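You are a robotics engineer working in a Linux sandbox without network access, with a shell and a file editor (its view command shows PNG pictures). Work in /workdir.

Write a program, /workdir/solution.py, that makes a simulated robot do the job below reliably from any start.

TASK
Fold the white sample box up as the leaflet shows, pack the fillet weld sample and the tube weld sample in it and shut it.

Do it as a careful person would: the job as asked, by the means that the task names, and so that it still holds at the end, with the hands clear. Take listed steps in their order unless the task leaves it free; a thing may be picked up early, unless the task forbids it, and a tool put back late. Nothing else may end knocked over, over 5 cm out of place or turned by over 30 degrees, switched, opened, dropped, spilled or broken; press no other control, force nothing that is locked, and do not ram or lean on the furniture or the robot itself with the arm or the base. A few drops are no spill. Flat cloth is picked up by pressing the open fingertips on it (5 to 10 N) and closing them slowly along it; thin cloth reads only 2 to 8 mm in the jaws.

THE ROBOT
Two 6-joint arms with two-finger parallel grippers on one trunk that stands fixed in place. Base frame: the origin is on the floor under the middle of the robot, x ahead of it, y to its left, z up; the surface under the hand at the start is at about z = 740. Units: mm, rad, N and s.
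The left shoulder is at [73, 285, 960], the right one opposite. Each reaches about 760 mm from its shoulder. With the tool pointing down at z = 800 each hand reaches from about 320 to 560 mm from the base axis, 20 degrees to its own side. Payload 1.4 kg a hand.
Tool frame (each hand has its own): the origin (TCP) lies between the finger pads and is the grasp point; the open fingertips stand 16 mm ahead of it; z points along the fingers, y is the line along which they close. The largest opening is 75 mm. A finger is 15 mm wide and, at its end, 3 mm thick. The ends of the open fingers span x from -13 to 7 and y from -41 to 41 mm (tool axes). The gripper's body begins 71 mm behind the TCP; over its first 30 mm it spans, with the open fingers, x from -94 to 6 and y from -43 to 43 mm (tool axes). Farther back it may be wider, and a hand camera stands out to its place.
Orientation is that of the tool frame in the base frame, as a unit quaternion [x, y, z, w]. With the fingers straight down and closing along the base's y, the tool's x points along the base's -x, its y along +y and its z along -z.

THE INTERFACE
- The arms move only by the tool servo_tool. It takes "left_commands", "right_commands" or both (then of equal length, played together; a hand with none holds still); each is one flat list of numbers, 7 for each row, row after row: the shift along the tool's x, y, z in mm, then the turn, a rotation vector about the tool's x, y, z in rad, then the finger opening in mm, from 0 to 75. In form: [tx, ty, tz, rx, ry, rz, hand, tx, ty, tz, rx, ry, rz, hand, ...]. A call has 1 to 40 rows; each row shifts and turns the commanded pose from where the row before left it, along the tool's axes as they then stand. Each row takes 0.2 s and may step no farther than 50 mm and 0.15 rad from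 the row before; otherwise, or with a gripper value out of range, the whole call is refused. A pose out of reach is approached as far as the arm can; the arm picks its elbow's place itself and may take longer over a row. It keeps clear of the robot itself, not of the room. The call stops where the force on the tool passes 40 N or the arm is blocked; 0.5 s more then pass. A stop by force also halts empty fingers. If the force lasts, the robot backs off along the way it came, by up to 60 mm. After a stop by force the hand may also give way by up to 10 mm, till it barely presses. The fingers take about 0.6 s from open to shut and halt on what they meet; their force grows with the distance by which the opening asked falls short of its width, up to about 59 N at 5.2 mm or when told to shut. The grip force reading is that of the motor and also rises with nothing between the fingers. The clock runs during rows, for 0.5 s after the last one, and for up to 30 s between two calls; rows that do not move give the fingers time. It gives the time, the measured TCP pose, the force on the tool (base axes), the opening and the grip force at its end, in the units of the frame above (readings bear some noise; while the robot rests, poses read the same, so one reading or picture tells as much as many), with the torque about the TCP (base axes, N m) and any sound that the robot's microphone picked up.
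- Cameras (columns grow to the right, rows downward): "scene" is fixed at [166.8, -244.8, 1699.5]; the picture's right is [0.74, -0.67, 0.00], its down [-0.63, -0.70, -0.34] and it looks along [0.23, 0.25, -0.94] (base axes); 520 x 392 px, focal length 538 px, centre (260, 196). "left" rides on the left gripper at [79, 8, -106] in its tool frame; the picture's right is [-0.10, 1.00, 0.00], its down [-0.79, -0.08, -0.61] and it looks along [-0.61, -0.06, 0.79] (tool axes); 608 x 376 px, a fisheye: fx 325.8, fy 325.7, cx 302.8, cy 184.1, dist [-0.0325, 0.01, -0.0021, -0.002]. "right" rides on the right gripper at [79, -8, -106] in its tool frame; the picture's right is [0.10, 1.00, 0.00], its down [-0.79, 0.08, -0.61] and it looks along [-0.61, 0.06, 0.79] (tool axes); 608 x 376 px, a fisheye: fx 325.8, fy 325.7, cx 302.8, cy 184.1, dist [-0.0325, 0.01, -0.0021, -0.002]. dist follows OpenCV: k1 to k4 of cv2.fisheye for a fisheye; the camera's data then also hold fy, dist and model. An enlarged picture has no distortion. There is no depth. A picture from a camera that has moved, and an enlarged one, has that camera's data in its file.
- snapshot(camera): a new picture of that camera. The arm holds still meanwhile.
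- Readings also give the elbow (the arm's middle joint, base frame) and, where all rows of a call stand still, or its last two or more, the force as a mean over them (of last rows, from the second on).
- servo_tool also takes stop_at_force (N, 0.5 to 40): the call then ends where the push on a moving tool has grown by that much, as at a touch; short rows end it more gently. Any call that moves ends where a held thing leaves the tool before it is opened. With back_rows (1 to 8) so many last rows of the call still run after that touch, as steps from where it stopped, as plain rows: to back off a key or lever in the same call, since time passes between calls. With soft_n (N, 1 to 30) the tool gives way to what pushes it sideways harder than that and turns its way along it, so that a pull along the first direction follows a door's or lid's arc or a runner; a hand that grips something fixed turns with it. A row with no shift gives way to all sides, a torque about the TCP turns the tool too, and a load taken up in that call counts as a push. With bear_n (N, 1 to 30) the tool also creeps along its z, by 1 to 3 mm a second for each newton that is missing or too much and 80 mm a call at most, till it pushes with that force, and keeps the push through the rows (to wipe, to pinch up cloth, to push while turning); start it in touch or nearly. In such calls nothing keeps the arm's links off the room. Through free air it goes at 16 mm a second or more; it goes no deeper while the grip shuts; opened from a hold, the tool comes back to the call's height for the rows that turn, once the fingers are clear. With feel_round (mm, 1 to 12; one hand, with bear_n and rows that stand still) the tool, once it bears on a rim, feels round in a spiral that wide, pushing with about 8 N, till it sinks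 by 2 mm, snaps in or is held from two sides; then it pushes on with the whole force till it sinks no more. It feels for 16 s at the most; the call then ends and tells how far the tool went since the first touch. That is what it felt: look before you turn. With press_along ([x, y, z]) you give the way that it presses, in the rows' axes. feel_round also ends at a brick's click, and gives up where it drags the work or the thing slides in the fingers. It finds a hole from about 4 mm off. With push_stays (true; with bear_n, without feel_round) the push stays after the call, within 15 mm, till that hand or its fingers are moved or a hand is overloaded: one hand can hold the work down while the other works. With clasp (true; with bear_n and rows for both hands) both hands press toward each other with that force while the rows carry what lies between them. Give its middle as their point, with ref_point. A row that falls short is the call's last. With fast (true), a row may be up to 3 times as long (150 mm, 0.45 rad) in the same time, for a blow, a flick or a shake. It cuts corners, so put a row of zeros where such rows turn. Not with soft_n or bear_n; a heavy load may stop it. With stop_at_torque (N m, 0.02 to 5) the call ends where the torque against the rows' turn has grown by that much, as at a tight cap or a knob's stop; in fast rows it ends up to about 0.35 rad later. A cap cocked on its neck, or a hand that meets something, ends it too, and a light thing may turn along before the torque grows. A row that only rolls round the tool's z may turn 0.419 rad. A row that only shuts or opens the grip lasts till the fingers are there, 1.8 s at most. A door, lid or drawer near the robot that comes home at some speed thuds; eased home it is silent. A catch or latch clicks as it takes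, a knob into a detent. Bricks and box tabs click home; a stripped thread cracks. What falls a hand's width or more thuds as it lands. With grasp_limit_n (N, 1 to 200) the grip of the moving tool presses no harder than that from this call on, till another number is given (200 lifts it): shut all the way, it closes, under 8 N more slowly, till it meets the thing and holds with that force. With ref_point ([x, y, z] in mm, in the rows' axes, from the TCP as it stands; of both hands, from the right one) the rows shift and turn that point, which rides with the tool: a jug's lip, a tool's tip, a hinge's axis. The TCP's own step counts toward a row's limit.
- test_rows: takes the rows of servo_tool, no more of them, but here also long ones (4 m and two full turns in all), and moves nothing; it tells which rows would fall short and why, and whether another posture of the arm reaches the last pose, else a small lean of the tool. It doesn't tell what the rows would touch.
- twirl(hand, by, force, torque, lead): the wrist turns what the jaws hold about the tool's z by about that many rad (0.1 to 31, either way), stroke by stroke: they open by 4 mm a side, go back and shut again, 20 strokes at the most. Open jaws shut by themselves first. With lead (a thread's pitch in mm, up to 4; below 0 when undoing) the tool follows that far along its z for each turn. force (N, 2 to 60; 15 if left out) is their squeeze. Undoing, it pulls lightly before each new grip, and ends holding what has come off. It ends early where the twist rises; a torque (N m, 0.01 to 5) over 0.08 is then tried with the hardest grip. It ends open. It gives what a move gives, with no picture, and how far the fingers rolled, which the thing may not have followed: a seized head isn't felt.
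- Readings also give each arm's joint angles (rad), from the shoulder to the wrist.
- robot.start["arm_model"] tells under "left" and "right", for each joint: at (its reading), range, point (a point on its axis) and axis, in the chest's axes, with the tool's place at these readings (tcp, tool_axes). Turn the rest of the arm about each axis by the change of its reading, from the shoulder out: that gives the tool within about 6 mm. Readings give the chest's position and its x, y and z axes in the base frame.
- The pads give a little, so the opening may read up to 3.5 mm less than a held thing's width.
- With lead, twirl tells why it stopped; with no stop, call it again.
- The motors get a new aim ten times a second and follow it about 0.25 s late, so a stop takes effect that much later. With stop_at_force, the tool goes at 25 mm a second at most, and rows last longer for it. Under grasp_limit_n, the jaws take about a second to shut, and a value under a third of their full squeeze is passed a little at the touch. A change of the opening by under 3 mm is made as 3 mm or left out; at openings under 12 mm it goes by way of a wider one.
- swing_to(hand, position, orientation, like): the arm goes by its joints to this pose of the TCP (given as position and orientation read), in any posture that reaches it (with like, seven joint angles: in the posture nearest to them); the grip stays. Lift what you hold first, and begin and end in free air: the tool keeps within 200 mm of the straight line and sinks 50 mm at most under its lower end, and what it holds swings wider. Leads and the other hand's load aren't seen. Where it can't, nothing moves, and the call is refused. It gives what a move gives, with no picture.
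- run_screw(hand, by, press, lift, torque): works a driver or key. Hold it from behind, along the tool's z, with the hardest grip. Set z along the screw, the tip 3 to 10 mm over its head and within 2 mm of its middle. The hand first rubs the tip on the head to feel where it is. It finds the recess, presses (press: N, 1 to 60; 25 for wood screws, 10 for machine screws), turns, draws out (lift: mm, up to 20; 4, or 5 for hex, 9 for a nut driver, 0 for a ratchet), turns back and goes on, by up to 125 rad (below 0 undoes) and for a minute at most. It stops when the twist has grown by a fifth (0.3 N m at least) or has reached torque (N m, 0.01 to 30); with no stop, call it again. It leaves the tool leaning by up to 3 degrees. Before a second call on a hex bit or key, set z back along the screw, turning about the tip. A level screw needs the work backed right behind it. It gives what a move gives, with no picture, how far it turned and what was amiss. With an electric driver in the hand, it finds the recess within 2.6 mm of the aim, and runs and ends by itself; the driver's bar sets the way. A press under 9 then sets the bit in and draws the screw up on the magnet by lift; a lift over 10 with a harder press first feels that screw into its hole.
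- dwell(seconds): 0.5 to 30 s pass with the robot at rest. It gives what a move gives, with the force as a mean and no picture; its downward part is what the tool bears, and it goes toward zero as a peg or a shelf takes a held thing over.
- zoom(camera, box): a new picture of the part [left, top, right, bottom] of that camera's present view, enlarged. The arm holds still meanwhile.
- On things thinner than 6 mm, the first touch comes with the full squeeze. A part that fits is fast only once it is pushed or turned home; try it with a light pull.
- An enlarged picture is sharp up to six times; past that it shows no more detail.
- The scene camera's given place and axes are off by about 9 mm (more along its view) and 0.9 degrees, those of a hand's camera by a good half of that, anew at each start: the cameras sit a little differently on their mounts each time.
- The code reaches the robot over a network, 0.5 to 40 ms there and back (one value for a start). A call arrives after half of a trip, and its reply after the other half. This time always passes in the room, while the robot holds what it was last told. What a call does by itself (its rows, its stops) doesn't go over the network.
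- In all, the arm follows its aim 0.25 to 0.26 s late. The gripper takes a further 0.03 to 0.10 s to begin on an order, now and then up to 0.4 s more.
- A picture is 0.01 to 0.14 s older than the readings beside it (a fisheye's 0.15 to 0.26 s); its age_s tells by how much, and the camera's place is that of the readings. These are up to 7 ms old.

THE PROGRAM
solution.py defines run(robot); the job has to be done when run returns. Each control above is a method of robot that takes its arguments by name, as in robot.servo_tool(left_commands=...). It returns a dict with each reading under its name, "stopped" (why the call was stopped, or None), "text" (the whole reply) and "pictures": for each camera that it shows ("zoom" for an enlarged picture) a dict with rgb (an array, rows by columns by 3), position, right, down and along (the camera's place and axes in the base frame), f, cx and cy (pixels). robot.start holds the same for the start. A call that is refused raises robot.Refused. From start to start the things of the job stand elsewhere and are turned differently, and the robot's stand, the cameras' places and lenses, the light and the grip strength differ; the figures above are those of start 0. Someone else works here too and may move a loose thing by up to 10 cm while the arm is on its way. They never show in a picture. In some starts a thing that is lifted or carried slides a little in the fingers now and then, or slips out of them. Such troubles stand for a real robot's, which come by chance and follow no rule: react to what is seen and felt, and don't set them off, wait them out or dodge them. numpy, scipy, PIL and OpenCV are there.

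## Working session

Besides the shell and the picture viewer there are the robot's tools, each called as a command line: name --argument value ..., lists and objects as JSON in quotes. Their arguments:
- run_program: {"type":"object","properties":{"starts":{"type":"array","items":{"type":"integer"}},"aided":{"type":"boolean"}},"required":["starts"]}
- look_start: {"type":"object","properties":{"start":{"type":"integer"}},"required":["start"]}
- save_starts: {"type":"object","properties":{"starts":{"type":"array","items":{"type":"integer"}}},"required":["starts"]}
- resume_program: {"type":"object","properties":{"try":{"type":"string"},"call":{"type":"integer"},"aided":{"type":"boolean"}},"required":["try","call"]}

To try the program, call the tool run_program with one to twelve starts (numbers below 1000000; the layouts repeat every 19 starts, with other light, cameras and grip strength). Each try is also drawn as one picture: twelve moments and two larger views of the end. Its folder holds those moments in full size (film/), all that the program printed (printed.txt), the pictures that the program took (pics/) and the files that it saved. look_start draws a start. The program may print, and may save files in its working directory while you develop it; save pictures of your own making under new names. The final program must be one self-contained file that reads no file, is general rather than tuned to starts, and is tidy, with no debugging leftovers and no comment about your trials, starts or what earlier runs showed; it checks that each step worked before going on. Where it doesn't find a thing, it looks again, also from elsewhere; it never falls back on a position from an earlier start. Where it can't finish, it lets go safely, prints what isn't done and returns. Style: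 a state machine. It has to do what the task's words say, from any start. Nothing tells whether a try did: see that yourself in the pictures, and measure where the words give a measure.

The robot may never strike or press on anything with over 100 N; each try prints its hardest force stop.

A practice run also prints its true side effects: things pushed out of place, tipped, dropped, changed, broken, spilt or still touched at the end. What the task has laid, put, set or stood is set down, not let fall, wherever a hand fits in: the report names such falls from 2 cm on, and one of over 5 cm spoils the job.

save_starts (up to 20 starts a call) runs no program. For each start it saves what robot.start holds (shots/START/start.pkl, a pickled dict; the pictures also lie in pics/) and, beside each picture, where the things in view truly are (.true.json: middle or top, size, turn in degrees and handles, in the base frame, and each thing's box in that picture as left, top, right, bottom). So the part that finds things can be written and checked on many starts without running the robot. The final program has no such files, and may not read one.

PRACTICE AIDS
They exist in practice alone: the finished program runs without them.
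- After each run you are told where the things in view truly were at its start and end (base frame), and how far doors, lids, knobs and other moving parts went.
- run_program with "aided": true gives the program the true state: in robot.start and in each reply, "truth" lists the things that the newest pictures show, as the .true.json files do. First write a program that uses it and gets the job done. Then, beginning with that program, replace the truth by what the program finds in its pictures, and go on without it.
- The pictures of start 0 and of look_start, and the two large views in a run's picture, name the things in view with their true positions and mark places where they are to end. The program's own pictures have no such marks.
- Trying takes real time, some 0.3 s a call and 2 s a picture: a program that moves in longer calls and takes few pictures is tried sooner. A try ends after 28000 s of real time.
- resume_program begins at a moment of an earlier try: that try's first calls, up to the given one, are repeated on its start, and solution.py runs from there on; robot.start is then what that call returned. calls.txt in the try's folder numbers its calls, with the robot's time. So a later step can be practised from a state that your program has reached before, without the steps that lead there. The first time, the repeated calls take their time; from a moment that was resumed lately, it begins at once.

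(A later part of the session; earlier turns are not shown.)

```bash
cd /workdir && cat src/g_crew.py | head -330
```

```text
OTHER = {'left': 'right', 'right': 'left'}
STANDBY = {h: pose(aim(-UP, [0, 1, 0]), [290, 330 * SIDE[h], 950]) for h in HANDS}
LOOKOUTS = {h: [pose(about(CROSSWISE, -tilt) @ aim(-UP, CROSSWISE), (x, y * SIDE[h], z))
                for x, y, z, tilt in ((290, 330, 990, 0), (320, 130, 990, 0), (400, 260, 1060, 22))] for h in HANDS}
VIEW_DISTANCE = 125.0
HOLD_FORCE, DRAG_FORCE, TABLE_GRIP = 23.0, 8.0, 0.42
GUIDE_GAIN = np.array([0.12, 0.12, 0.35])  # N / mm
EASY, DRAG_COST = 20.0, 5.0
BETWEEN_ARMS = np.array([380.0, 0.0])
PLACES = np.array([(x, y, math.radians(yaw)) for x in range(300, 501, 25) for y in range(-175, 246, 35) for yaw in range(-60, 61, 15)])
STEPS = np.array([(x, y, math.radians(yaw)) for x in range(-60, 61, 15) for y in range(-60, 61, 20) for yaw in (-8, 0, 8)])
DRAG_SPOTS = [(0, 0, 0), (30, 40, 0.5), (-30, 40, 0.5), (30, -40, 0.5), (-30, -40, 0.5)]
ROLL = ['front', 'top', 'inner', 'front ear+', 'front ear-']
FINGER_END = np.array([(x, y, z) for z, back, thick in ((16, -13, 3.2), (-8, -24, 9), (-24, -39, 16)) for x in (back, 7) for y in (0, thick)], float)


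def finger_at(place, R, opening=0.0, finger=0):
    """The tool pose that puts the end of one finger's pad (finger 1 or -1, or 0 for between them) at a place."""
    return pose(R, place - R @ (TIP + [0, finger * opening / 2, -0.5]))


def against(place, normal, R, opening, finger, gap=0.0):
    """The tool pose at which a finger (0: both, shut), its end as high as a place, stands a gap off a steep plane there."""
    T = finger_at(place, R, opening, finger)
    hull = np.vstack([(FINGER_END + [0, opening / 2, 0]) * [1, s, 1] for s in ((finger,) if finger else (1, -1))])
    away = normal * [1, 1, 0] / (1 - normal[2] ** 2)
    return pose(p=away * (gap - dot(apply(T, hull) - place, normal).min())) @ T


def holding_turns():
    """Orientations for a shut hand that presses down, and what each costs."""
    turns, costs = [], []
    for lean in (0, 18, 32, 45):
        for toward in np.arange(0, 360, 30) if lean else (0,):
            for roll in np.radians(np.arange(0, 360, 30)):
                turns.append(about(level(math.radians(toward)), lean) @ aim(-UP, level(roll)))
                costs.append((lean / 22) ** 2)
    return np.array(turns), np.array(costs)


HOLD_TURNS, HOLD_COSTS = holding_turns()


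def hovering(T, height, along=0.4):
    """A pose drawn back till it is this much higher: straight up (along = 0), along its fingers (1) or in between."""
    back = (1 - along) * UP - along * T[..., :3, 2]
    T = T.copy()
    T[..., :3, 3] += back * height / back[..., 2:]
    return T


def raised(hand, T, height):
    """A pose lifted to a height over the table, and drawn toward the arm's root as far as its reach demands."""
    T = pose(p=(0, 0, max(0, TABLE + height - T[2, 3]))) @ T
    home = unit((ROOT * [1, SIDE[hand], 1] - T[:3, 3]) * [1, 1, 0])
    for _ in range(4):
        T = pose(p=home * max(0, 20 - joints_for(hand, T)[1])) @ T
    return T


def remoteness(places, place):
    """How far the box's ends move between places, roughly."""
    return np.linalg.norm((places - place) * [1, 1, 170], axis=-1)


def detours(hand, start, goal):
    """Poses to pass through between two others, the plainest first."""
    yield []
    pairs = [[raised(hand, T, height) for T in (start, goal)] for height in (130, 190, 260)]
    yield from pairs
    yield from ([a, STANDBY[hand], b] for a, b in pairs)
    ends = joints_for(hand, np.array([start, goal, STANDBY[hand]]))[0]
    dice = np.random.default_rng(0)
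    for k in range(60):
        q = dice.dirichlet([1, 1, 0.7]) @ ends + dice.normal(0, [0.2, 0.15, 0.15, 0.25, 0.25, 0.5])
        middle = raised(hand, arm_at(hand, np.clip(q, JOINT_LOW + 0.3, JOINT_HIGH - 0.3))[0], 110)
        yield [pairs[0][0]] * (k % 2) + [middle] + [pairs[0][1]] * (k // 2 % 2)


def joint_path(hand, stops):
    """Tool poses, a row apart, on the way by the joints from stop to stop."""
    q = []
    for a, b in zip(stops, stops[1:]):
        T = arm_at(hand, np.linspace(a, b, 9))[0]
        shift = np.linalg.norm(np.diff(T[:, :3, 3], axis=0), axis=1).max()
        turn = np.linalg.norm(rotvec(np.swapaxes(T[:-1, :3, :3], 1, 2) @ T[1:, :3, :3]), axis=1).max()
        q += list(np.linspace(a, b, 1 + math.ceil(8 * max(shift / 36, turn / 0.12, 1e-3)))[1:])
    return arm_at(hand, np.array(q))[0]


class Stroke:
    """One way of doing a move: a hand, a cost, and its phases, lists of stops in the box frame from above the work to clear of it."""

    def __init__(self, hand, cost, *phases):
        self.hand, self.cost, self.phases = hand, cost, phases
        self.ways = [way for phase in phases for way in phase]
        self.style = (hand, *np.round(self.ways[0].T[:3, :3].ravel(), 1))

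    def twist(self, pivots):
        """The most that the stroke twists the box about each of these points (N mm)."""
        tips, pushes = np.array([apply(way.T, way.point) for way in self.ways]), np.array([way.push for way in self.ways])
        return np.abs(cross(tips - pivots[:, None], pushes)[..., 2]).max(1)


class Holds:
    """Tool poses in the box frame at which a hand could hold the box, with their costs.

    The hand comes with its fingers this far open, shuts them and pushes; the panels that it touches are no obstacles."""

    def __init__(self, T, cost, push, opening=0.0, touched=()):
        self.T, self.cost, self.push, self.opening, self.touched = np.array(T), np.array(cost), push, opening, list(touched)


def pressing(spots, push=-HOLD_FORCE * UP, height=CARD + 1, turns=slice(None)):
    """Shut fingertips on the card at one of these spots (x, y, cost)."""
    T = [pose(R, (x, y, height) - R @ TIP) for x, y, _ in spots for R in HOLD_TURNS[turns]]
    return Holds(T, [spot[2] + cost for spot in spots for cost in HOLD_COSTS[turns]], push, 0.0, ROLL * (height > 20))


def pinching(angles, walls, alongs, force):
    """The fingers on both faces of one of these standing walls, at one of these places along it."""
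    frames, T, costs = panel_poses(angles), [], []
    for wall, finger, along, (slant, cost) in itertools.product(walls, (1, -1), alongs, both_ways((14, 0.5), (28, 1.5), (42, 3.5))):
        point, axis = (np.array([*v, 0.0]) for v in PANELS[wall][1:3])
        out = cross(UP, axis)
        place = point + 38 * out + along * np.abs(axis) + 3.3 * (wall == 'front') * UP
        T.append(frames[wall] @ finger_at(place, about(UP, slant) @ aim(-out, finger * UP)))
        costs.append(cost + abs(along - alongs[0]) / 60)
    return Holds(T, costs, -force * UP, 44.0, list(walls) + ROLL * ('front' in walls))


class Job:
    """Strokes that would each do a move, the ways to hold the box meanwhile, the panels touched and the angles passed."""

    def __init__(self, strokes, holds, worked, sweep=()):
        self.strokes, self.holds, self.worked, self.sweep, self.margin = strokes, holds, worked, sweep, 0.0
        work = np.mean([stroke.ways[len(stroke.ways) // 2].T[:2, 3] for stroke in strokes], 0)
        self.place = np.array([*(BETWEEN_ARMS - (work + holds.T[:, :2, 3].mean(0)) / 2), 0.0])


class Hold:
    """A hand that holds the box down; T is its true pose in the box frame, anchor its readings there."""

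    def __init__(self, hand, T, push, opening):
        self.hand, self.T, self.push, self.opening, self.anchor = hand, T, push, opening, None

    def over(self, height):
        return hovering(self.T, height, 1.0 if self.opening else 0.0)


class Crew:
    """Both hands at work on the box: one holds it down while the other makes strokes."""

    def __init__(self, world):
        self.world, self.rig = world, world.rig
        self.hold, self.worker, self.worked, self.made = None, 'right', [], collections.Counter()

    def poses(self, hand, ways):
        B = self.world.box
        return Poses(self.world, hand, B @ np.array([w.T for w in ways]), np.array([w.opening for w in ways], float),
                     np.array([w.push for w in ways]) @ B[:3, :3].T, np.array([w.point for w in ways]))

    def readings(self, hand, ways):
        B = self.world.box
        return [Way(self.world.reading_for(hand, B @ w.T), w.opening, B[:3, :3] @ w.push, w.pace, w.point) for w in ways]

    def card(self, but=(), **changes):
        """Points on the standing panels and on what is packed."""
        world = self.world
        return apply(world.box, np.vstack([card_points({**world.angles, **changes}, but)] + [thing.points() for thing in world.packed]))

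    def price(self, job, stroke):
        """A stroke's cost; one that was made before gives way to others."""
        return stroke.cost + 3 * self.made[job.worked[0], stroke.style]

    def free_holds(self, hand, holds, card):
        """The holds that are free of everything but the other hand: box poses, Poses, costs."""
        T, cost = holds.T, holds.cost + 6
        if self.hold and self.hold.hand == hand and np.array_equal(self.hold.push, holds.push):
            cost = cost - 6 * (np.abs(T - self.hold.T).max((1, 2)) < 1e-6)
        poses = Poses(self.world, hand, self.world.box @ T, holds.opening / 2, self.world.box[:3, :3] @ holds.push)
        poses.room = np.minimum(poses.room, self.world.table.depth(poses.T[:, :3, :3] @ TIP + poses.T[:, :3, 3]) - 25)
        keep = np.argsort(cost + tightness(poses.room))[:min(700, np.sum(poses.room > 0))]
        poses = poses.pick(keep)
        poses.room = np.minimum.reduce([poses.room, poses.gap_to(card, 4), poses.gap_to(self.world.clutter)])
        free = poses.room > 0
        return T[keep][free], poses.pick(free), cost[keep][free]

    def choose(self, job):
        """The cost of the roomiest stroke for a job, the stroke, and a hold to go with it."""
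        card = self.card(job.worked)
        ranked = []
        for stroke in job.strokes:
            poses = self.poses(stroke.hand, stroke.ways)
            room = poses.room.min() - job.margin
            if room > 0:
                room = min(room, poses.gap_to(card, 8).min(), poses.gap_to(self.world.clutter).min())
            if room > 0:
                ranked.append((self.price(job, stroke) + tightness(room), stroke, poses))
        best, holds = (np.inf, None, None), {}
        for own, stroke, poses in sorted(ranked, key=lambda entry: entry[0])[:14]:
            if own >= best[0]:
                break
            hand = OTHER[stroke.hand]
            if hand not in holds:
                swept = np.vstack([self.card(job.holds.touched, **angles) for angles in [{}, *job.sweep]])
                swept = swept[np.unique(swept.round(), axis=0, return_index=True)[1]]
                holds[hand] = self.free_holds(hand, job.holds, swept)
            T, held, cost = holds[hand]
            if len(T):
                total = own + cost + (stroke.twist(T[:, :3, 3]) / 220) ** 2 + tightness(np.minimum(held.room, held.gap_from(poses) - job.margin))
                if total.min() < best[0]:
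                    best = (total.min(), stroke, Hold(hand, T[total.argmin()], job.holds.push, job.holds.opening))
        return best

    def better_place(self, job, to_beat):
        """The place (x, y, turn) for the box that makes most room for a job, or None if none beats a cost."""
        world, home = self.world, self.world.belief.x[BOX].copy()
        if self.standing_walls():
            places = np.vstack([PLACES, home + STEPS])
        else:
            places = np.vstack([PLACES[PLACES[:, 2] == 0] + [0, 0, home[2]], home + STEPS[STEPS[:, 2] == 0]])
        effort = DRAG_COST + remoteness(places, home) / 40 + world.slide_cost(places)
        places, effort = places[np.isfinite(effort)], effort[np.isfinite(effort)]
        boxes, own = np.array([box_pose(place) for place in places]).reshape(-1, 1, 4, 4), np.full(len(places), np.inf)
        for stroke in job.strokes:
            T = boxes @ np.array([w.T for w in stroke.ways[::3]])
            own = np.minimum(own, self.price(job, stroke) + tightness(arm_room(world, stroke.hand, T.reshape(-1, 4, 4)).reshape(T.shape[:2]).min(1)))
        hope = own + effort + remoteness(places, job.place) / 15
        best, tried = (to_beat, None), np.array([home])
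        for k in np.argsort(hope):
            if len(tried) > (12 if best[0] < 35 else 30):
                break
            if own[k] + effort[k] + 6 < best[0] and remoteness(tried, places[k]).min() > 35:
                tried = np.vstack([tried, places[k]])
                world.belief.x[BOX] = places[k]
                best = min(best, (self.choose(job)[0] + effort[k], places[k]), key=lambda entry: entry[0])
        world.belief.x[BOX] = home
        return best[1]

    def standing_walls(self):
        return [name for name in ('side+', 'side-', 'front') if self.world.angles[name] > 70]

    def shunt(self, place):
        """Slides and turns the box over the table by a standing wall."""
        world, home, best = self.world, self.world.belief.x[BOX].copy(), (np.inf, None)
        self.release()
        boxes = np.array([box_pose(x) for x in np.linspace(home, place, 2 + int(remoteness(place, home) / 25))])
        for hand, wall in itertools.product(HANDS, self.standing_walls()):
            holds = pinching(world.angles, [wall], (0, 30, -30), 1.0)
            card = self.card(holds.touched)
            for T, cost in zip(holds.T, holds.cost):
                hold = Hold(hand, T, holds.push, holds.opening)
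                poses = Poses(world, hand, np.concatenate([boxes @ T, boxes[[0, -1]] @ hold.over(50)]), hold.opening, NO_PUSH)
                room = poses.room.min()
                if room > 0:
                    room = min(room, poses.pick([0]).gap_to(card, 8)[0], poses.gap_to(world.clutter).min())
                best = min(best, (cost + tightness(room), hold), key=lambda entry: entry[0])
        hold = best[1]
        if hold is None:
            if remoteness(place, home) < 50:
                raise Trouble('no hand can move the box')
            return self.shunt((home + place) / 2)
        if not self.take_hold(hold):
            return
        hand = hold.hand
        held = inv(world.tool(hand)) @ world.box
        self.rig.move(hand, *[Way(world.reading_for(hand, B @ inv(held)), 0.0, -UP, 14) for B in boxes[1:]], rest=2)
        B = world.tool(hand) @ held
        world.belief.x[BOX] = B[0, 3], B[1, 3], math.atan2(B[1, 0], B[0, 0])
        world.nudged(4.0, 2.0)
        hold.anchor = self.rig.at[hand].copy()
        self.let_go()
        self.inspect(hand)

    def drag(self, place):
        """Slides the flat blank over the table under one hand's fingertips."""
        world, best = self.world, (np.inf, None)
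        shift = (place - world.belief.x[BOX]) * [1, 1, 0]
        self.release()
        for hand in HANDS:
            T, poses, cost = self.free_holds(hand, pressing(DRAG_SPOTS, -DRAG_FORCE * UP), self.card())
            for part in (0.5, 1.0):
                later = Poses(world, hand, pose(p=part * shift) @ poses.T, 0.0, -DRAG_FORCE * UP + TABLE_GRIP * DRAG_FORCE * unit(shift))
                poses.room = np.minimum.reduce([poses.room, later.room, later.gap_to(world.clutter)])
            total = cost + tightness(poses.room)
            if len(T) and total.min() < best[0]:
                best = (total.min(), Hold(hand, T[total.argmin()], -DRAG_FORCE * UP, 0.0))
        hold = best[1]
        if hold is None:
            if np.linalg.norm(shift) < 50:
                raise Trouble('no hand can slide the box')
            return self.drag(place - shift / 2)
        if not self.take_hold(hold):
            return
        hand, start = hold.hand, world.tool(hold.hand)[:3, 3]
        way = world.reading_for(hand, pose(p=shift) @ world.tool(hand))
        pull = DRAG_FORCE * (TABLE_GRIP * unit(shift) - UP)
        self.rig.move(hand, Way(hold.anchor, 0.0, pull), Way(way, 0.0, pull, 12), rest=2)
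        lack = np.clip(self.rig.miss(hand) @ unit(shift), 0, 30)
        self.rig.move(hand, Way(way, 0.0, pull + 0.12 * lack * unit(shift)), rest=3)
        hold.anchor = self.rig.at[hand].copy()
        world.belief.x[:2] += (world.tool(hand)[:3, 3] - start)[:2]
        world.nudged(8.0, 5.0)
        self.let_go()
        self.inspect(hand)

    def release(self):
        if self.hold:
            self.withdraw(OTHER[self.hold.hand])
            self.let_go()

    def standing(self, hand):
        return Poses(self.world, hand, self.world.tool(hand, self.rig.goal[hand])[None], self.rig.opening[hand], self.rig.push[hand])

    def route(self, hand, goal, opening, escape=False):
        """The roomiest of a few ways through free air to a true pose: how much room it lacks, and its rows.

        An escape pays no heed to the card round the hand."""
        start, other = self.world.tool(hand, self.rig.goal[hand]), self.standing(OTHER[hand])
        card, foot, tight, asked = self.card()[:0 if escape else None], foot_error(hand, self.world.belief.x), [], 0
        for via in itertools.islice(detours(hand, start, goal), 3 * escape, None):
            stops, stretch = joints_for(hand, inv(foot) @ np.array([start] + via + [goal]))
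            if stretch[1:].min() < 0:
                continue
            poses = Poses(self.world, hand, foot @ joint_path(hand, stops), max(opening, self.rig.opening[hand]), NO_PUSH)
            room = np.minimum.reduce([poses.room, poses.gap_to(card), poses.gap_to(self.world.clutter), poses.gap_from(other) + 6,
                                      poses.true[:, :, 2].min(1) - TABLE])
```

```bash
cd /workdir && cat src/g_crew.py | tail -n +331
```

```text
            lack = (np.minimum(min(room[0], room[-1]) - 1, 18) - room).max()
            rows = [Way(T, opening) for T in arm_at(hand, poses.q)[0]]
            leaving = np.logical_and.accumulate(room <= 0)
            if np.any(room <= leaving * max(room[0] - 3, -15)):
                continue
            if lack > 0 or leaving[0]:
                tight.append((max(lack, 0) - room[leaving].sum(), rows))
            elif (asked := asked + 1) < 10 and self.rig.could_play({hand: rows}):
                return 0.0, rows
        tight.sort(key=lambda entry: entry[0])
        return next((entry for entry in tight[:6] if self.rig.could_play({hand: entry[1]})), (np.inf, None))

    def travel(self, hand, goal, opening):
        lack, rows = self.route(hand, goal, opening)
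        if lack > 0 and not self.hold and goal is not STANDBY[hand]:
            self.withdraw(OTHER[hand])
            lack, rows = self.route(hand, goal, opening)
        if rows is None and goal is STANDBY[hand]:
            rows = self.route(hand, goal, opening, escape=True)[1]
        if rows is None:
            raise Trouble(f'no free way for the {hand} hand')
        self.follow(hand, rows)

    def follow(self, hand, rows):
        stop = self.rig.play({hand: rows}, rest=2)
        if stop:
            raise Trouble(f'the {hand} hand was stopped on its way: {stop}')

    def withdraw(self, hand):
        if np.linalg.norm(self.world.tool(hand)[:3, 3] - STANDBY[hand][:3, 3]) > 25:
            self.travel(hand, STANDBY[hand], self.rig.opening[hand])

    def vantage(self, hand, target, creases, eyes):
        """The pose that shows a point and these creases best, from another place than any of these; None if there is none."""
        world = self.world
        T = np.array([pose(R, target - VIEW_DISTANCE * R[:, 2]) for R in HOLD_TURNS])
        poses = Poses(world, hand, T, self.rig.opening[hand], NO_PUSH)
        cost = HOLD_COSTS / 2 + np.abs(poses.q - self.rig.joints[hand]).max(1) + tightness(poses.room)
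        poses, cost = poses.pick(np.argsort(cost)[:200]), np.sort(cost)[:200]
        cost += tightness(np.minimum.reduce([poses.gap_to(self.card()), poses.gap_to(world.clutter), poses.gap_from(self.standing(OTHER[hand]))]))
        lenses, tried, best = poses.T[:, :3, :3] @ LENS + poses.T[:, :3, 3], [], (np.inf, None)
        for k in np.argsort(cost)[:np.isfinite(cost).sum()]:
            if len(tried) < 24 and all(np.linalg.norm(lenses[k] - eye) > gap for group, gap in ((eyes, 80), (tried, 45)) for eye in group):
                tried.append(lenses[k])
                best = min(best, (cost[k] - 4 * world.clarity(hand, poses.T[k], creases), poses.T[k]), key=lambda entry: entry[0])
        return best[1]

    def looks(self, hand, target=None, here=True):
        """Looks from where a hand is, then from one side after another, at a point or else at what is unclear of the box.

        Yields whether the box showed."""
        world, eyes = self.world, []
        if here:
            eyes.append(apply(world.tool(hand), LENS))
            yield world.look(hand)
        for _ in range(3):
            creases, frames = world.unclear, panel_poses(world.angles)
            middle = np.mean([apply(frames[name], PANEL_POINTS[name]).mean(0) for name in creases or ['base']], 0)
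            T = self.vantage(hand, apply(world.box, middle) if target is None else target, creases, eyes)
            if T is None:
                return
            eyes.append(apply(T, LENS))
            rows = self.route(hand, T, self.rig.opening[hand])[1]
            if rows:
                self.follow(hand, rows)
                yield world.look(hand)

    def inspect(self, hand):
        """Looks at the box till its place and its creases are clear, with the other hand too if need be."""
        world, shown = self.world, False
        for here in (True, False):
            if not here:
                self.release()
                self.withdraw(hand)
                hand = OTHER[hand]
            for fits in self.looks(hand, here=here):
                shown |= fits
                if shown and not world.unclear:
                    return
        if not shown:
            world.found = False
            raise Trouble('the box is not where it was')
        for crease in world.unclear:
            world.expect(crease, world.angles[crease], 2.4)

    def approach(self, hand, T, opening):
        """Brings a hand to a pose in the box frame; False if the box turns out not to be as it was thought to be."""
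        world, hold = self.world, self.hold
        before = world.belief.x[:17].copy()
        self.travel(hand, world.box @ T, opening)
        there = self.rig.goal[hand]
        self.inspect(hand)
        if remoteness(world.belief.x[BOX], before[BOX]) > 25 or np.abs(world.belief.x[ANGLES] - before[ANGLES]).max() > 12 or self.hold is not hold:
            return False
        if self.rig.goal[hand] is not there:
            self.travel(hand, world.box @ T, opening)
        return True

    def take_hold(self, hold):
        """False if the box has moved meanwhile."""
        hand, world, rig = hold.hand, self.world, self.rig
        self.withdraw(OTHER[hand])
        if not self.approach(hand, hold.over(50 if hold.opening else 70), hold.opening):
            return False
        if hold.opening:
            self.perform(hand, [Way(hold.T, hold.opening, pace=12), Way(hold.T, 0.0, pace=6)], rest=3)
        else:
            self.perform(hand, [Way(hold.over(8), 0.0, pace=20), Way(hold.T, 0.0, -3 * UP, 4)])
        hold.anchor, self.hold = rig.at[hand].copy(), hold
        rig.move(hand, Way(hold.anchor, 0.0, world.box[:3, :3] @ hold.push))
        world.nudged(2.0, 0.8)
        return True

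    def let_go(self):
        if self.hold:
            hold, self.hold = self.hold, None
            self.rig.move(hold.hand, Way(hold.anchor, 0.0), Way(hold.anchor, hold.opening, pace=6), *self.readings(
                hold.hand, [Way(hold.over(8), pace=4), Way(hold.over(50 if hold.opening else 70), pace=20)]))
            self.world.nudged(2.0, 0.8)

    def back_off(self):
        """After a mishap: lifts the free hand clear of the box, then the one that holds it."""
        world, rig, hold = self.world, self.rig, self.hold
        self.hold = None
        if hold and spare_reach(hold.hand, rig.at[hold.hand]) >= 2:
            rig.play({hold.hand: [Way(rig.at[hold.hand], 0.0, -10 * UP)] * 3})
        for hand in sorted(HANDS, key=lambda h: bool(hold) and h == hold.hand):
            T, opening = world.tool(hand), max(rig.width[hand], 24.0 * (rig.width[hand] > 1.5))
            rise = min(TABLE + 120 - T[2, 3], 90.0)
            for along in (0.4, 1.0, 0.0) if rise > 0 else ():
                rows = rig.track(hand, [Way(rig.at[hand], opening, pace=8), Way(world.reading_for(hand, hovering(T, rise, along)), pace=10)])
                if min(spare_reach(hand, row.T) for row in rows) >= 2 and rig.could_play({hand: rows}) and not rig.play({hand: rows}):
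                    break
            rows = self.route(hand, STANDBY[hand], opening)[1] if hold and hand != hold.hand else None
            if rows:
                rig.play({hand: rows})
        world.nudged(10.0, 4.0)
        for crease in self.worked:
            world.bent(crease, 20.0)
        self.worked = []

    def retire(self):
        """Lets go of the box and takes both hands away from it."""
        for _ in range(3):
            try:
                self.release()
                for hand in HANDS:
                    self.withdraw(hand)
                return
            except Trouble:
                self.back_off()

    def arrange(self, job):
        """Chooses a stroke, and has the box placed and held for it; None if the box has moved meanwhile."""
        cost, stroke, hold = self.choose(job)
        for _ in range(4):
            place = self.better_place(job, cost) if cost > EASY else None
            if place is None:
                break
            self.shunt(place) if self.standing_walls() else self.drag(place)
            cost, stroke, hold = self.choose(job)
        if stroke is None:
            raise NoRoom(f'no room to work on the {job.worked[0]}')
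        kept = self.hold and hold.hand == self.hold.hand and np.array_equal(hold.T, self.hold.T)
        if kept and np.linalg.norm(self.lack(hold.hand, hold)[:2]) < 14:
            return stroke
        self.release()
        return stroke if self.take_hold(hold) else None

    def prepare(self, job):
        """Brings a hand to the first stop of a stroke that the robot itself finds clear."""
        self.worked = []
        for _ in range(5):
            stroke = self.arrange(job)
            if stroke and self.approach(stroke.hand, stroke.ways[0].T, stroke.ways[0].opening):
                rows = self.rig.track(stroke.hand, self.readings(stroke.hand, stroke.ways))
                if min(spare_reach(stroke.hand, row.T) for row in rows) > 3 and self.rig.could_play(self.with_hold(stroke.hand, rows)):
                    self.worker, self.worked = stroke.hand, job.worked
                    self.made[job.worked[0], stroke.style] += 1
                    self.world.nudged(4.0, 1.5)
                    return stroke
                job.margin += 7
        raise Trouble(f'the arms have no room at the {job.worked[0]}')

    def with_hold(self, hand, rows):
        """A hand's rows together with those in which the holding hand leans against its push."""
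        if not self.hold or self.hold.hand == hand:
            return {hand: rows}
        push = self.world.box[:3, :3] @ self.hold.push
        return {hand: rows, self.hold.hand: [Way(self.hold.anchor, 0.0, push - 0.7 * row.push * [1, 1, 0]) for row in rows]}

    def perform(self, hand, ways, **options):
        """Plays stops given in the box frame."""
        stop = ways and self.rig.play(self.with_hold(hand, self.rig.track(hand, self.readings(hand, ways))), **options)
        if stop and stop != 'out of reach':
            raise Trouble(f'the {hand} hand was stopped at its work: {stop}')

    def together(self, ways):
        """Brings both hands to their stops at the same time."""
        stop = self.rig.play({hand: self.rig.track(hand, self.readings(hand, [way])) for hand, way in ways.items()})
        if stop:
            raise Trouble(f'the hands were stopped at their work: {stop}')

    def lack(self, hand, way):
        """How far the fingertips are from a stop, in the box frame."""
        return apply(way.T, TIP) - apply(inv(self.world.box) @ self.world.tool(hand), TIP)

    def creep(self, hand, way, within=2.5):
        """Slides the fingertips over the table to a stop by force alone: a command far ahead of them would dig them in."""
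        heading = unit(way.push * [1, 1, 0])
        for extra in np.arange(0, 3, 0.6):
            short = max(0.0, self.lack(hand, way) @ heading - 1.5)
            self.perform(hand, [Way(pose(p=-short * heading) @ way.T, way.opening, way.push + extra * (heading + 0.3 * UP), way.pace)])
            if self.lack(hand, way) @ heading < within:
                return True
        return False

    def press(self, hand, ways):
        """Dwells at stops of growing force till the fingertips are as low as they should be."""
        for way in ways:
            self.perform(hand, [way], rest=3)
            if self.lack(hand, way)[2] > -1:
                break

    def guide(self, hand, ways, within=6.0, most=5.0):
        """Plays stops one by one, pushing harder toward each till the fingertips are there; returns what the last one lacks."""
        extra = lack = np.zeros(3)
        for way in ways:
            for _ in range(3):
                self.perform(hand, [Way(way.T, way.opening, way.push + extra, way.pace, way.point)])
                lack = self.lack(hand, way)
                extra = np.clip(extra + lack * GUIDE_GAIN, -most, most)
                if np.linalg.norm(lack) < within:
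                    break
        return lack
```

```bash
cd /workdir && cat src/h_strokes.py
```

```text
CREASE_MOMENT, EAR_MOMENT = 200.0, 75.0  # N mm


def grips(out, leans=((0, 0.0),), slants=((0, 0.0),)):
    """Hands and orientations that close along out: hand, R, the finger on that side, cost.

    With a lean the fingertips lead against out; with a slant they lead sideways."""
    across = cross(out, UP)
    for hand in HANDS:
        for finger in (1, -1):
            for lean, lean_cost in leans:
                for slant, slant_cost in slants:
                    yield hand, about(across, -lean) @ about(out, slant) @ aim(-UP, finger * out), finger, lean_cost + slant_cost


def both_ways(*pairs):
    return [(0, 0.0)] + [(s * value, cost) for value, cost in pairs for s in (1, -1)]


class Flap:
    """Panels that turn about a crease on the table and are bent as far as top.

    Places to take their edge are (along the crease, from the crease to the edge, cost); spots to hold the box are (x, y, cost).
    Where other card is in the flap's way, these forces press it down at the top."""

    def __init__(self, crease, top, places, spots, forces=()):
        point, axis = PANELS[crease][1:3]
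        self.crease, self.top, self.places, self.spots, self.forces = crease, top, places, spots, forces
        self.hinge, self.axis = np.array([*point, CARD / 2]), np.array([*axis, 0.0])
        self.out = cross(UP, self.axis)
        self.panels = [name for name in NAMES if moved_by(crease, name)]

    def turned(self, angle, outward, upward):
        return about(self.axis, angle) @ (outward * self.out + upward * UP)

    def place(self, along, angle, radius, above=0.0):
        return self.hinge + along * np.abs(self.axis) + self.turned(angle, radius, above)

    def job(self, strokes):
        return Job(strokes, pressing(self.spots), self.panels, [{self.crease: angle} for angle in np.arange(self.top, 0, -25)])

    def lift_job(self, opening=32.0):
        """Gets one finger under the flat edge and takes the flap round.

        One corner of the pad lifts the cut edge a little by friction while the finger rocks, so that its other corner
        stays low and can be turned in under the card."""
        strokes = []
        across = cross(self.out, UP)
        for (hand, upright, finger, _), rock, (along, length, cost) in itertools.product(grips(self.out), (1, -1), self.places):
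            def way(angle, radius, above, push, pace, yaw=10, lean=10, slant=0):
                R = about(UP, -rock * yaw) @ about(across, -lean) @ about(self.out, -rock * slant) @ upright
                place = self.place(along, angle, radius, above - CARD / 2) - rock * 4 * R @ upright.T @ across
                return Way(finger_at(place, R, opening, finger), opening, push, pace)

            def flat(reach, height, inward=0.0, upward=0.0, pace=4.0, **turn):
                return way(0, length + reach, height, self.turned(0, -inward, upward), pace, **turn)

            first, firm = CREASE_MOMENT / length * min(1.0, 7 / length / math.radians(12)), max(4.5, 1.65 * CREASE_MOMENT / length)
            near = [flat(6, 45, slant=10), flat(4.5, 7, pace=15, slant=4)]
            edge = [flat(4.5, 0, 0, -1), flat(-1, 0, 3, -0.7)]
            walk = [flat(-1, 0, 2.5, -2.5), flat(-2, 0, firm, -2), flat(-2, 3, firm, 0, slant=10), flat(-2, 6, firm, first, slant=21),
                    flat(-2, 6, firm, first, slant=21, yaw=-3)]
            up, press, back = self.carry(length, math.degrees(17 / length), lambda *stop: way(*stop, yaw=-2, lean=11, slant=21))
            strokes.append(Stroke(hand, cost, near, edge, walk + up[:1], up[1:4], up[4:], press, back))
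        return self.job(strokes)

    def push_job(self, start, opening=32.0):
        """Gets one finger behind a flap that stands off the table and takes it round."""
        strokes = []
        for (hand, R, finger, tilt_cost), (along, length, cost) in itertools.product(
                grips(self.out, ((11, 0.0), (22, 0.5)), both_ways((20, 0.5))), self.places):
            def way(angle, radius, above, push, pace):
                return Way(finger_at(self.place(along, angle, radius, above - CARD / 2), R, opening, finger), opening, push, pace)

            up, press, back = self.carry(length, start, way)
            behind = [Way(pose(p=12 * self.out + rise * UP) @ up[0].T, opening, pace=12) for rise in (50, 0)]
            strokes.append(Stroke(hand, cost + tilt_cost, behind, up[:2], up[2:], press, back))
        return self.job(strokes)

    def carry(self, length, start, way):
        """The stops that take the flap up from an angle with a finger behind it, those that press it, and those that ease it back.

        The edge sticks to the pad at first, so the finger follows its arc till the flap is steep."""
        def stop(angle, strength, pace, force=0.0):
            radius, under = length - np.interp(angle, (65, 115), (2, 12)), np.interp(angle, (65, 115), (4, 0))
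            turn, squeeze = CREASE_MOMENT / radius, np.interp(angle, (24, 65), (max(3.2, 1.65 * CREASE_MOMENT / length), 0))
            push = strength * self.turned(angle, -squeeze, turn) + self.turned(170, 0, force)
            return way(angle, radius - under * math.sin(math.radians(angle)), -under * math.cos(math.radians(angle)), push, pace)

        top, back = self.top, rest_after(self.top) - 16
        angles = np.union1d(np.arange(start, min(top, 127), 14), np.linspace(min(top, 133), top, 3))
        up = [stop(a, 1.0, 5 if a < 50 else 8, 0.3 * max(0, a - 133) * bool(self.forces)) for a in angles]
        down = [stop(a, 0.6 * (a - back) / (top - back), 14) for a in np.linspace(top, back, 5)[1:]]
        clear = way(back, length + 8, 0, NO_PUSH, 14)
        return up, [stop(top, 0.0, 4, force) for force in self.forces], down + [clear, Way(pose(p=35 * UP) @ clear.T, clear.opening)]

    def nudge_job(self, start):
        """Shut fingers push the standing wall in from outside, so that it rests as upright as its crease lets it."""
        strokes = []
        for hand, R, cost, along in ((h, R, c, a) for h in HANDS for R, c in zip(HOLD_TURNS, HOLD_COSTS) if c < 1 for a in (0,)):
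            def way(angle, gap, force=0.0, rise=0.0, pace=6.0):
                T = against(self.place(along, angle, 44, -CARD / 2), self.turned(angle, 0, -1), R, 0.0, 0, gap)
                return Way(pose(p=rise * UP) @ T, 0.0, -force * self.out, pace)

            ways = [way(start, 14, rise=45), way(start, 14, pace=14), way(91, 0, 1.5), way(91, 0, 3), way(91, 0, 3), way(85, 10),
                    way(85, 12, rise=45, pace=14)]
            strokes.append(Stroke(hand, cost, ways))
        return Job(strokes, pressing([(x, y, 0.0) for x in (-30, 30) for y in (-40, 0, 40, 180)]), self.panels)


def rest_after(angle):
    """Where a crease comes to rest after it was bent this far."""
    return max(0.57 * (angle - 12), 0.0)


class Ear:
    """An ear on a standing side wall, and finger poses about its crease."""

    def __init__(self, end, side):
        self.name, self.wall = f'{end} ear{side}', 'side' + side
        self.out = np.array([1.0 if side == '+' else -1.0, 0.0, 0.0])
        self.along = np.array([0.0, 1.0 if end == 'back' else -1.0, 0.0])
        self.sign = dot(cross(self.out, self.along), UP)

    def job(self, strokes, angles, *touched):
        spots = [(x, y, abs(y) / 120) for x in (-30, 30) for y in (-170, -50, 0, 50, 180) if y > -80 or angles['front'] < 10]
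        return Job(strokes, pressing(spots), [self.name, *touched], [{self.name: a} for a in (45, 90, 135)])

    def turn_job(self, angles, tops=(140, 120, 100)):
        """The fingers take the ear loosely between them and turn with it."""
        strokes, wall, start = [], angles[self.wall], angles[self.name]
        for hand, finger, (slant, slant_cost), top in itertools.product(HANDS, (1, -1), both_ways((14, 0.5), (28, 2.0)), tops):
            def way(wall, angle, opening=7.0, strength=0.0, height=36.0, pace=8.0):
                T = panel_poses({self.wall: wall, self.name: angle})[self.name]
                place = (76.5 + height) * self.out + (78.2 + 44) * self.along
                R = about(UP, slant) @ aim(-self.out, finger * UP)
                return Way(T @ finger_at(place, R), opening, T[:3, 2] * strength * EAR_MOMENT / 44, pace)

            back = rest_after(top)
            ways = [way(wall, start, 34, height=80), way(wall, start, 34, pace=12), way(87, start, pace=6)]
            ways += [way(88, a, strength=0.7) for a in np.linspace(start + 12, top, 2 + int((top - start) / 22))]
            ways += [way(88, a, strength=0.3, pace=12) for a in np.linspace(top, back, 4)[1:3]]
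            ways += [way(87, back, pace=12), way(87, back, 24), way(87, back, 24, height=80, pace=14)]
            strokes.append(Stroke(hand, slant_cost + (max(tops) - top) / 12, ways))
        return self.job(strokes, angles)

    def squash_job(self, angles):
        """One finger goes round behind the half-turned ear and pinches it flat on its wall, so that it springs back square.

        The finger's leading edge must not hang far over the ear, or it wedges on the ear's top."""
        strokes, start = [], angles[self.name]
        for hand, R, finger, cost in grips(-self.out, slants=both_ways((12, 0.5), (24, 2.0))):
            overhang = math.degrees(math.asin(R[:, 2] @ self.along)) + 25 * (R[:, 0] @ self.along > 0)
            if overhang > 30:
                continue

            def way(angle, gap=0.0, force=0.0, rise=0.0, pace=8.0, wider=0.0):
                T = panel_poses({self.wall: 90, self.name: angle})[self.name]
                place = apply(T, (76.5 + 33) * self.out + (78.2 + 35) * self.along - CARD / 2 * UP)
                pad = apply(against(place, -T[:3, 2], R, 0.0, finger, gap), TIP)
                opening = min(75.0, np.interp(angle, (100, 115, 150), (99, 92, 82)) + wider - pad @ self.out)
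                push = force * T[:3, 2] * (1 if angle < 90 else np.abs(self.along))
                return Way(finger_at(pad + rise * UP, R, opening, finger), opening, push, pace)

            flat = finger_at(74.5 * self.out + 42 * self.along + 34 * UP, R)
            arc = [way(a, force=np.interp(a, (start, 130), (0.3, 1.5))) for a in np.linspace(start, 145, 6)]
            leave = [way(a, gap, pace=10) for a, gap in ((150, 0), (125, 0), (100, 3))] + [way(84, 13, 0, rise, 10, 16) for rise in (0, 50)]
            strokes.append(Stroke(hand, cost + max(overhang - 13, 0) / 2, [way(start, 12, rise=50), way(start, 12, pace=12)] + arc[:2], arc[2:],
                                  [Way(flat, 6.5, pace=4)] + [Way(flat, 6.5)] * 4, leave))
        return self.job(strokes, angles, self.wall)


BACK_EARS, FRONT_EARS = ([Ear(end, side) for side in '+-'] for end in ('back', 'front'))
SIDES = [Flap('side' + name, 158, [(0, 58.5, 0.5), (28, 58.5, 0), (-28, 58.5, 0), (55, 58.5, 1), (-55, 58.5, 1)],
              [(-s * x, y, abs(y) / 40) for x in (5, 35) for y in (-60, -30, 0, 30, 60)], (14, 18, 22, 26)) for name, s in (('+', 1), ('-', -1))]
FRONT = Flap('front', 80, [(0, 120.5, 0), (10, 120.5, 0.5), (-10, 120.5, 0.5)], [(x, y, 0.0) for x in (-25, 0, 25) for y in (-30, 10, 45)])
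WINGS = [Flap('wing' + name, 166, [(233, 50.3, 0), (214, 50.3, 0.5), (252, 50.3, 0.5)],
              [(-s * x, y, 0.0) for x in (15, 40) for y in (185, 215, 250, 280)]) for name, s in (('+', 1), ('-', -1))]
TUCK = Flap('flap', 140, [(0, 48.5, 0), (36, 48.5, 0.3), (-36, 48.5, 0.3)], [(x, y, 0.0) for x in (-35, 0, 35) for y in (180, 195)])
PALM = np.array([-98.0, 0.0, -63.0])


def roll_job(start, curl):
    """One finger takes the front wall up and its inner wall over the ears; the other backs the wall for the pinch.

    The hand is slanted so that its palm then bears on the roll and drives the tabs into their slots."""
    strokes = []
    for hand, R, finger, cost in grips(FRONT.out, both_ways((8, 3.0)), ((22, 0.0), (-22, 0.0))):
        if R[2, 0] < 0:
            continue
        along = 48 * np.sign(R[0, 0])

        def way(y, z, opening, push=NO_PUSH, pace=8.0):
            return Way(finger_at(np.array([along, y, z]), R, opening, -finger), opening, push, pace)

        def bent(wall, inner, force, opening=66.0, off=0.0, rise=0.0, pace=6.0):
            crease = FRONT.place(0, wall, 58.3)
            edge = crease + FRONT.turned(inner, 62, 0) - [0, 7, 9]
            face = crease + FRONT.turned(inner, np.interp(inner, (105, 190, 250), (51, 48, 36)), -1.5 - np.interp(inner, (180, 270), (0, 6.7)))
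            _, y, z = edge if inner < 105 else face - [0, 3 * (inner < 170), -4]
            return way(y - off, z + rise, opening or y + 84, [0, force[0], -force[1]], pace)

        def seated(force, opening):
            return Way(finger_at(np.array([along, -77.5, 21.5]), R), opening, -force * UP, 4, PALM)

        def pinched(opening, lean, force=0.0):
            return Way(finger_at(np.array([along, -75.0, 22.0]), about(LENGTHWISE, lean) @ R), opening, -force * UP, 4)

        over = [bent(start, start + curl, (0, 0), 66, 12, 50), bent(start, start + curl, (0, 0), 66, 12, pace=14)]
        over += [bent(a, a + curl + (a - start) / 4, (a / 55, 0)) for a in np.linspace(start, 85, 6)]
        over += [bent(92, *stop) for stop in ((115, (3, 1)), (135, (2.5, 2.5)), (155, (1.5, 3.3)), (175, (0.3, 3.8))) if stop[0] > 100 + curl]
        down = [bent(90, *stop) for stop in ((192, (0, 4)), (205, (1, 4), 0), (220, (2, 3.5), 0), (235, (2.5, 3), 0), (250, (2.5, 2), 0))]
        seat = [seated(force, opening) for force, opening in ((10, 0), (19, 0), (26, 0), (26, 14))]
        rock = [pinched(22, -2, 3), pinched(0, -2), pinched(0, 13)]
        strokes.append(Stroke(hand, cost, over, down, rock, seat, [seated(0, 13), way(-50, 28, 60.0), way(-50, 100, 66.0, pace=16)]))
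    return Job(strokes, pressing([(x, y, 0.0) for x in (-35, 0, 35) for y in (15, 35, 52)]), ROLL + ['side+', 'side-'],
               [{'front': 90, 'top': a, 'inner': 0} for a in (0, 45, 90, 135)])


LID_PANELS = ['back', 'lid', 'wing+', 'wing-', 'flap']
RIM = 62.0
RIM_PUSH = np.array([0.0, 3.0, -14.0])


def on_lid(total, reach, above=0.0):
    """A point that rides on the lid, which has turned this far in all: first with the back wall, then on its own."""
    T = panel_poses({'back': min(total, 90), 'lid': max(total - 90, 0)})['lid']
    return apply(T, [0, 139.8 + reach, above]), T[:3, :3]


def lid_job(strokes, sweep):
    rim = pressing([(x, -78.5, abs(x) / 30) for x in (0, 25, -25)], RIM_PUSH, RIM, HOLD_TURNS[:, 1, 2] > 0.45)
    return Job(strokes, rim, LID_PANELS, sweep)


def raise_job(top=50.0):
    """Shut fingertips take the lid's far end up by friction, so far that it stays off the table."""
    strokes = []
    for hand, R, _, cost in grips(CROSSWISE, ((40, 0.0), (30, 0.5)), both_ways((8, 1.5))):
        def way(total, reach, above=0.0, inward=0.0, upward=0.0, pace=6.0):
            place, axes = on_lid(total, reach, above)
            return Way(finger_at(place, R), 0.0, axes @ [0, -inward, upward], pace)

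        near = [way(0, 198, 70), way(0, 190, 14, pace=15), way(0, 167, 8, pace=8)]
        edge = [way(0, 164, 0, 0, -1), way(0, 156, 0, 2.8, -0.7)]
        walk = [way(0, 156, 0, 3.8, -0.5), way(2, 156, 0, 3.8, 0.5), way(5, 156, 0, 3.4, 1.0)]
        up = [way(a, 156, 0, 3.0, 1.0, 10) for a in np.linspace(12, top, 4)]
        back = [way(top - 14, 156, 0, 1.5, 0, 12), way(top - 28, 156, pace=12), way(top - 30, 180, pace=12), way(top - 18, 195, pace=20)]
        strokes.append(Stroke(hand, cost, near, edge, walk, [], up, [], back))
    return lid_job(strokes, [{'back': top}])


def lid_corner(angles):
    return apply(panel_poses(angles)['lid'], [0, 293, 0])


def close_job(back, lid):
    """Shut fingers get behind the raised lid, take it up by its far edge and push it over the box."""
    strokes = []
    corner = lid_corner({'back': back, 'lid': lid})
    start = math.degrees(math.atan2(corner[2], corner[1] - 81.5))
    for hand, R, finger, cost in grips(CROSSWISE, ((45, 0.0), (35, 0.5)), both_ways((14, 0.5), (28, 2.0))):
        def under(total, inward, upward, off=(0, 0, 0), pace=12.0):
            place, axes = on_lid(total, 153.2)
            return Way(finger_at(place + off + R @ [0, 9 * finger, 20], R), 0.0, axes @ [0, -inward, upward], pace)

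        def behind(total, reach, force, pace=12.0):
            place, axes = on_lid(total, reach, -4.5)
            return Way(finger_at(place, R), 0.0, force * axes[:, 2], pace)

        up = [under(start, 0, 0, (0, 48, 50)), under(start, 0, 0, (0, 30, -2), 16), under(start, 0, 0, (0, 18, -4), 6), under(start, 0.8, 0.5, (0, 0, -4))]
        up += [under(a, np.interp(a, (15, 50), (0.8, 0)), 1.0) for a in np.linspace(start + 8, max(start + 12, 62), 4)]
        if back + lid > 60:
            face = panel_poses({'back': back, 'lid': lid})['lid']
            up = [Way(finger_at(apply(face, [0, 139.8 + reach, -off]), R), 0.0, pace=12) for reach, off in ((150, 45), (120, 20), (120, 4))]
        up += [behind(*stop) for stop in ((78, 128, 1.3), (95, 118, 1.6), (110, 112, 1.6), (125, 105, 1.6), (140, 100, 1.6)) if stop[0] > back + lid + 8]
        home = [behind(174, 104, 2.5, 6), behind(181, 108, 2.5, 3)]
        strokes.append(Stroke(hand, cost, up, [behind(a, 100, 1.8, 4) for a in (154, 158, 163, 170)], home,
                              [behind(176, 108, 0, 6), Way(pose(p=60 * UP) @ home[-1].T, 0.0)]))
    return lid_job(strokes, [{'back': 90, 'lid': a} for a in (30, 50)])


def tucking(hold, y, z, force=0.0, pace=6.0):
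    """The stop at which the hand that held the rim bears on an upright face above it."""
    place = np.array([apply(hold.T, TIP)[0], y, z])
    return Way(against(place, -CROSSWISE, hold.T[:3, :3], 0.0, 0), 0.0, force * CROSSWISE, pace)
```

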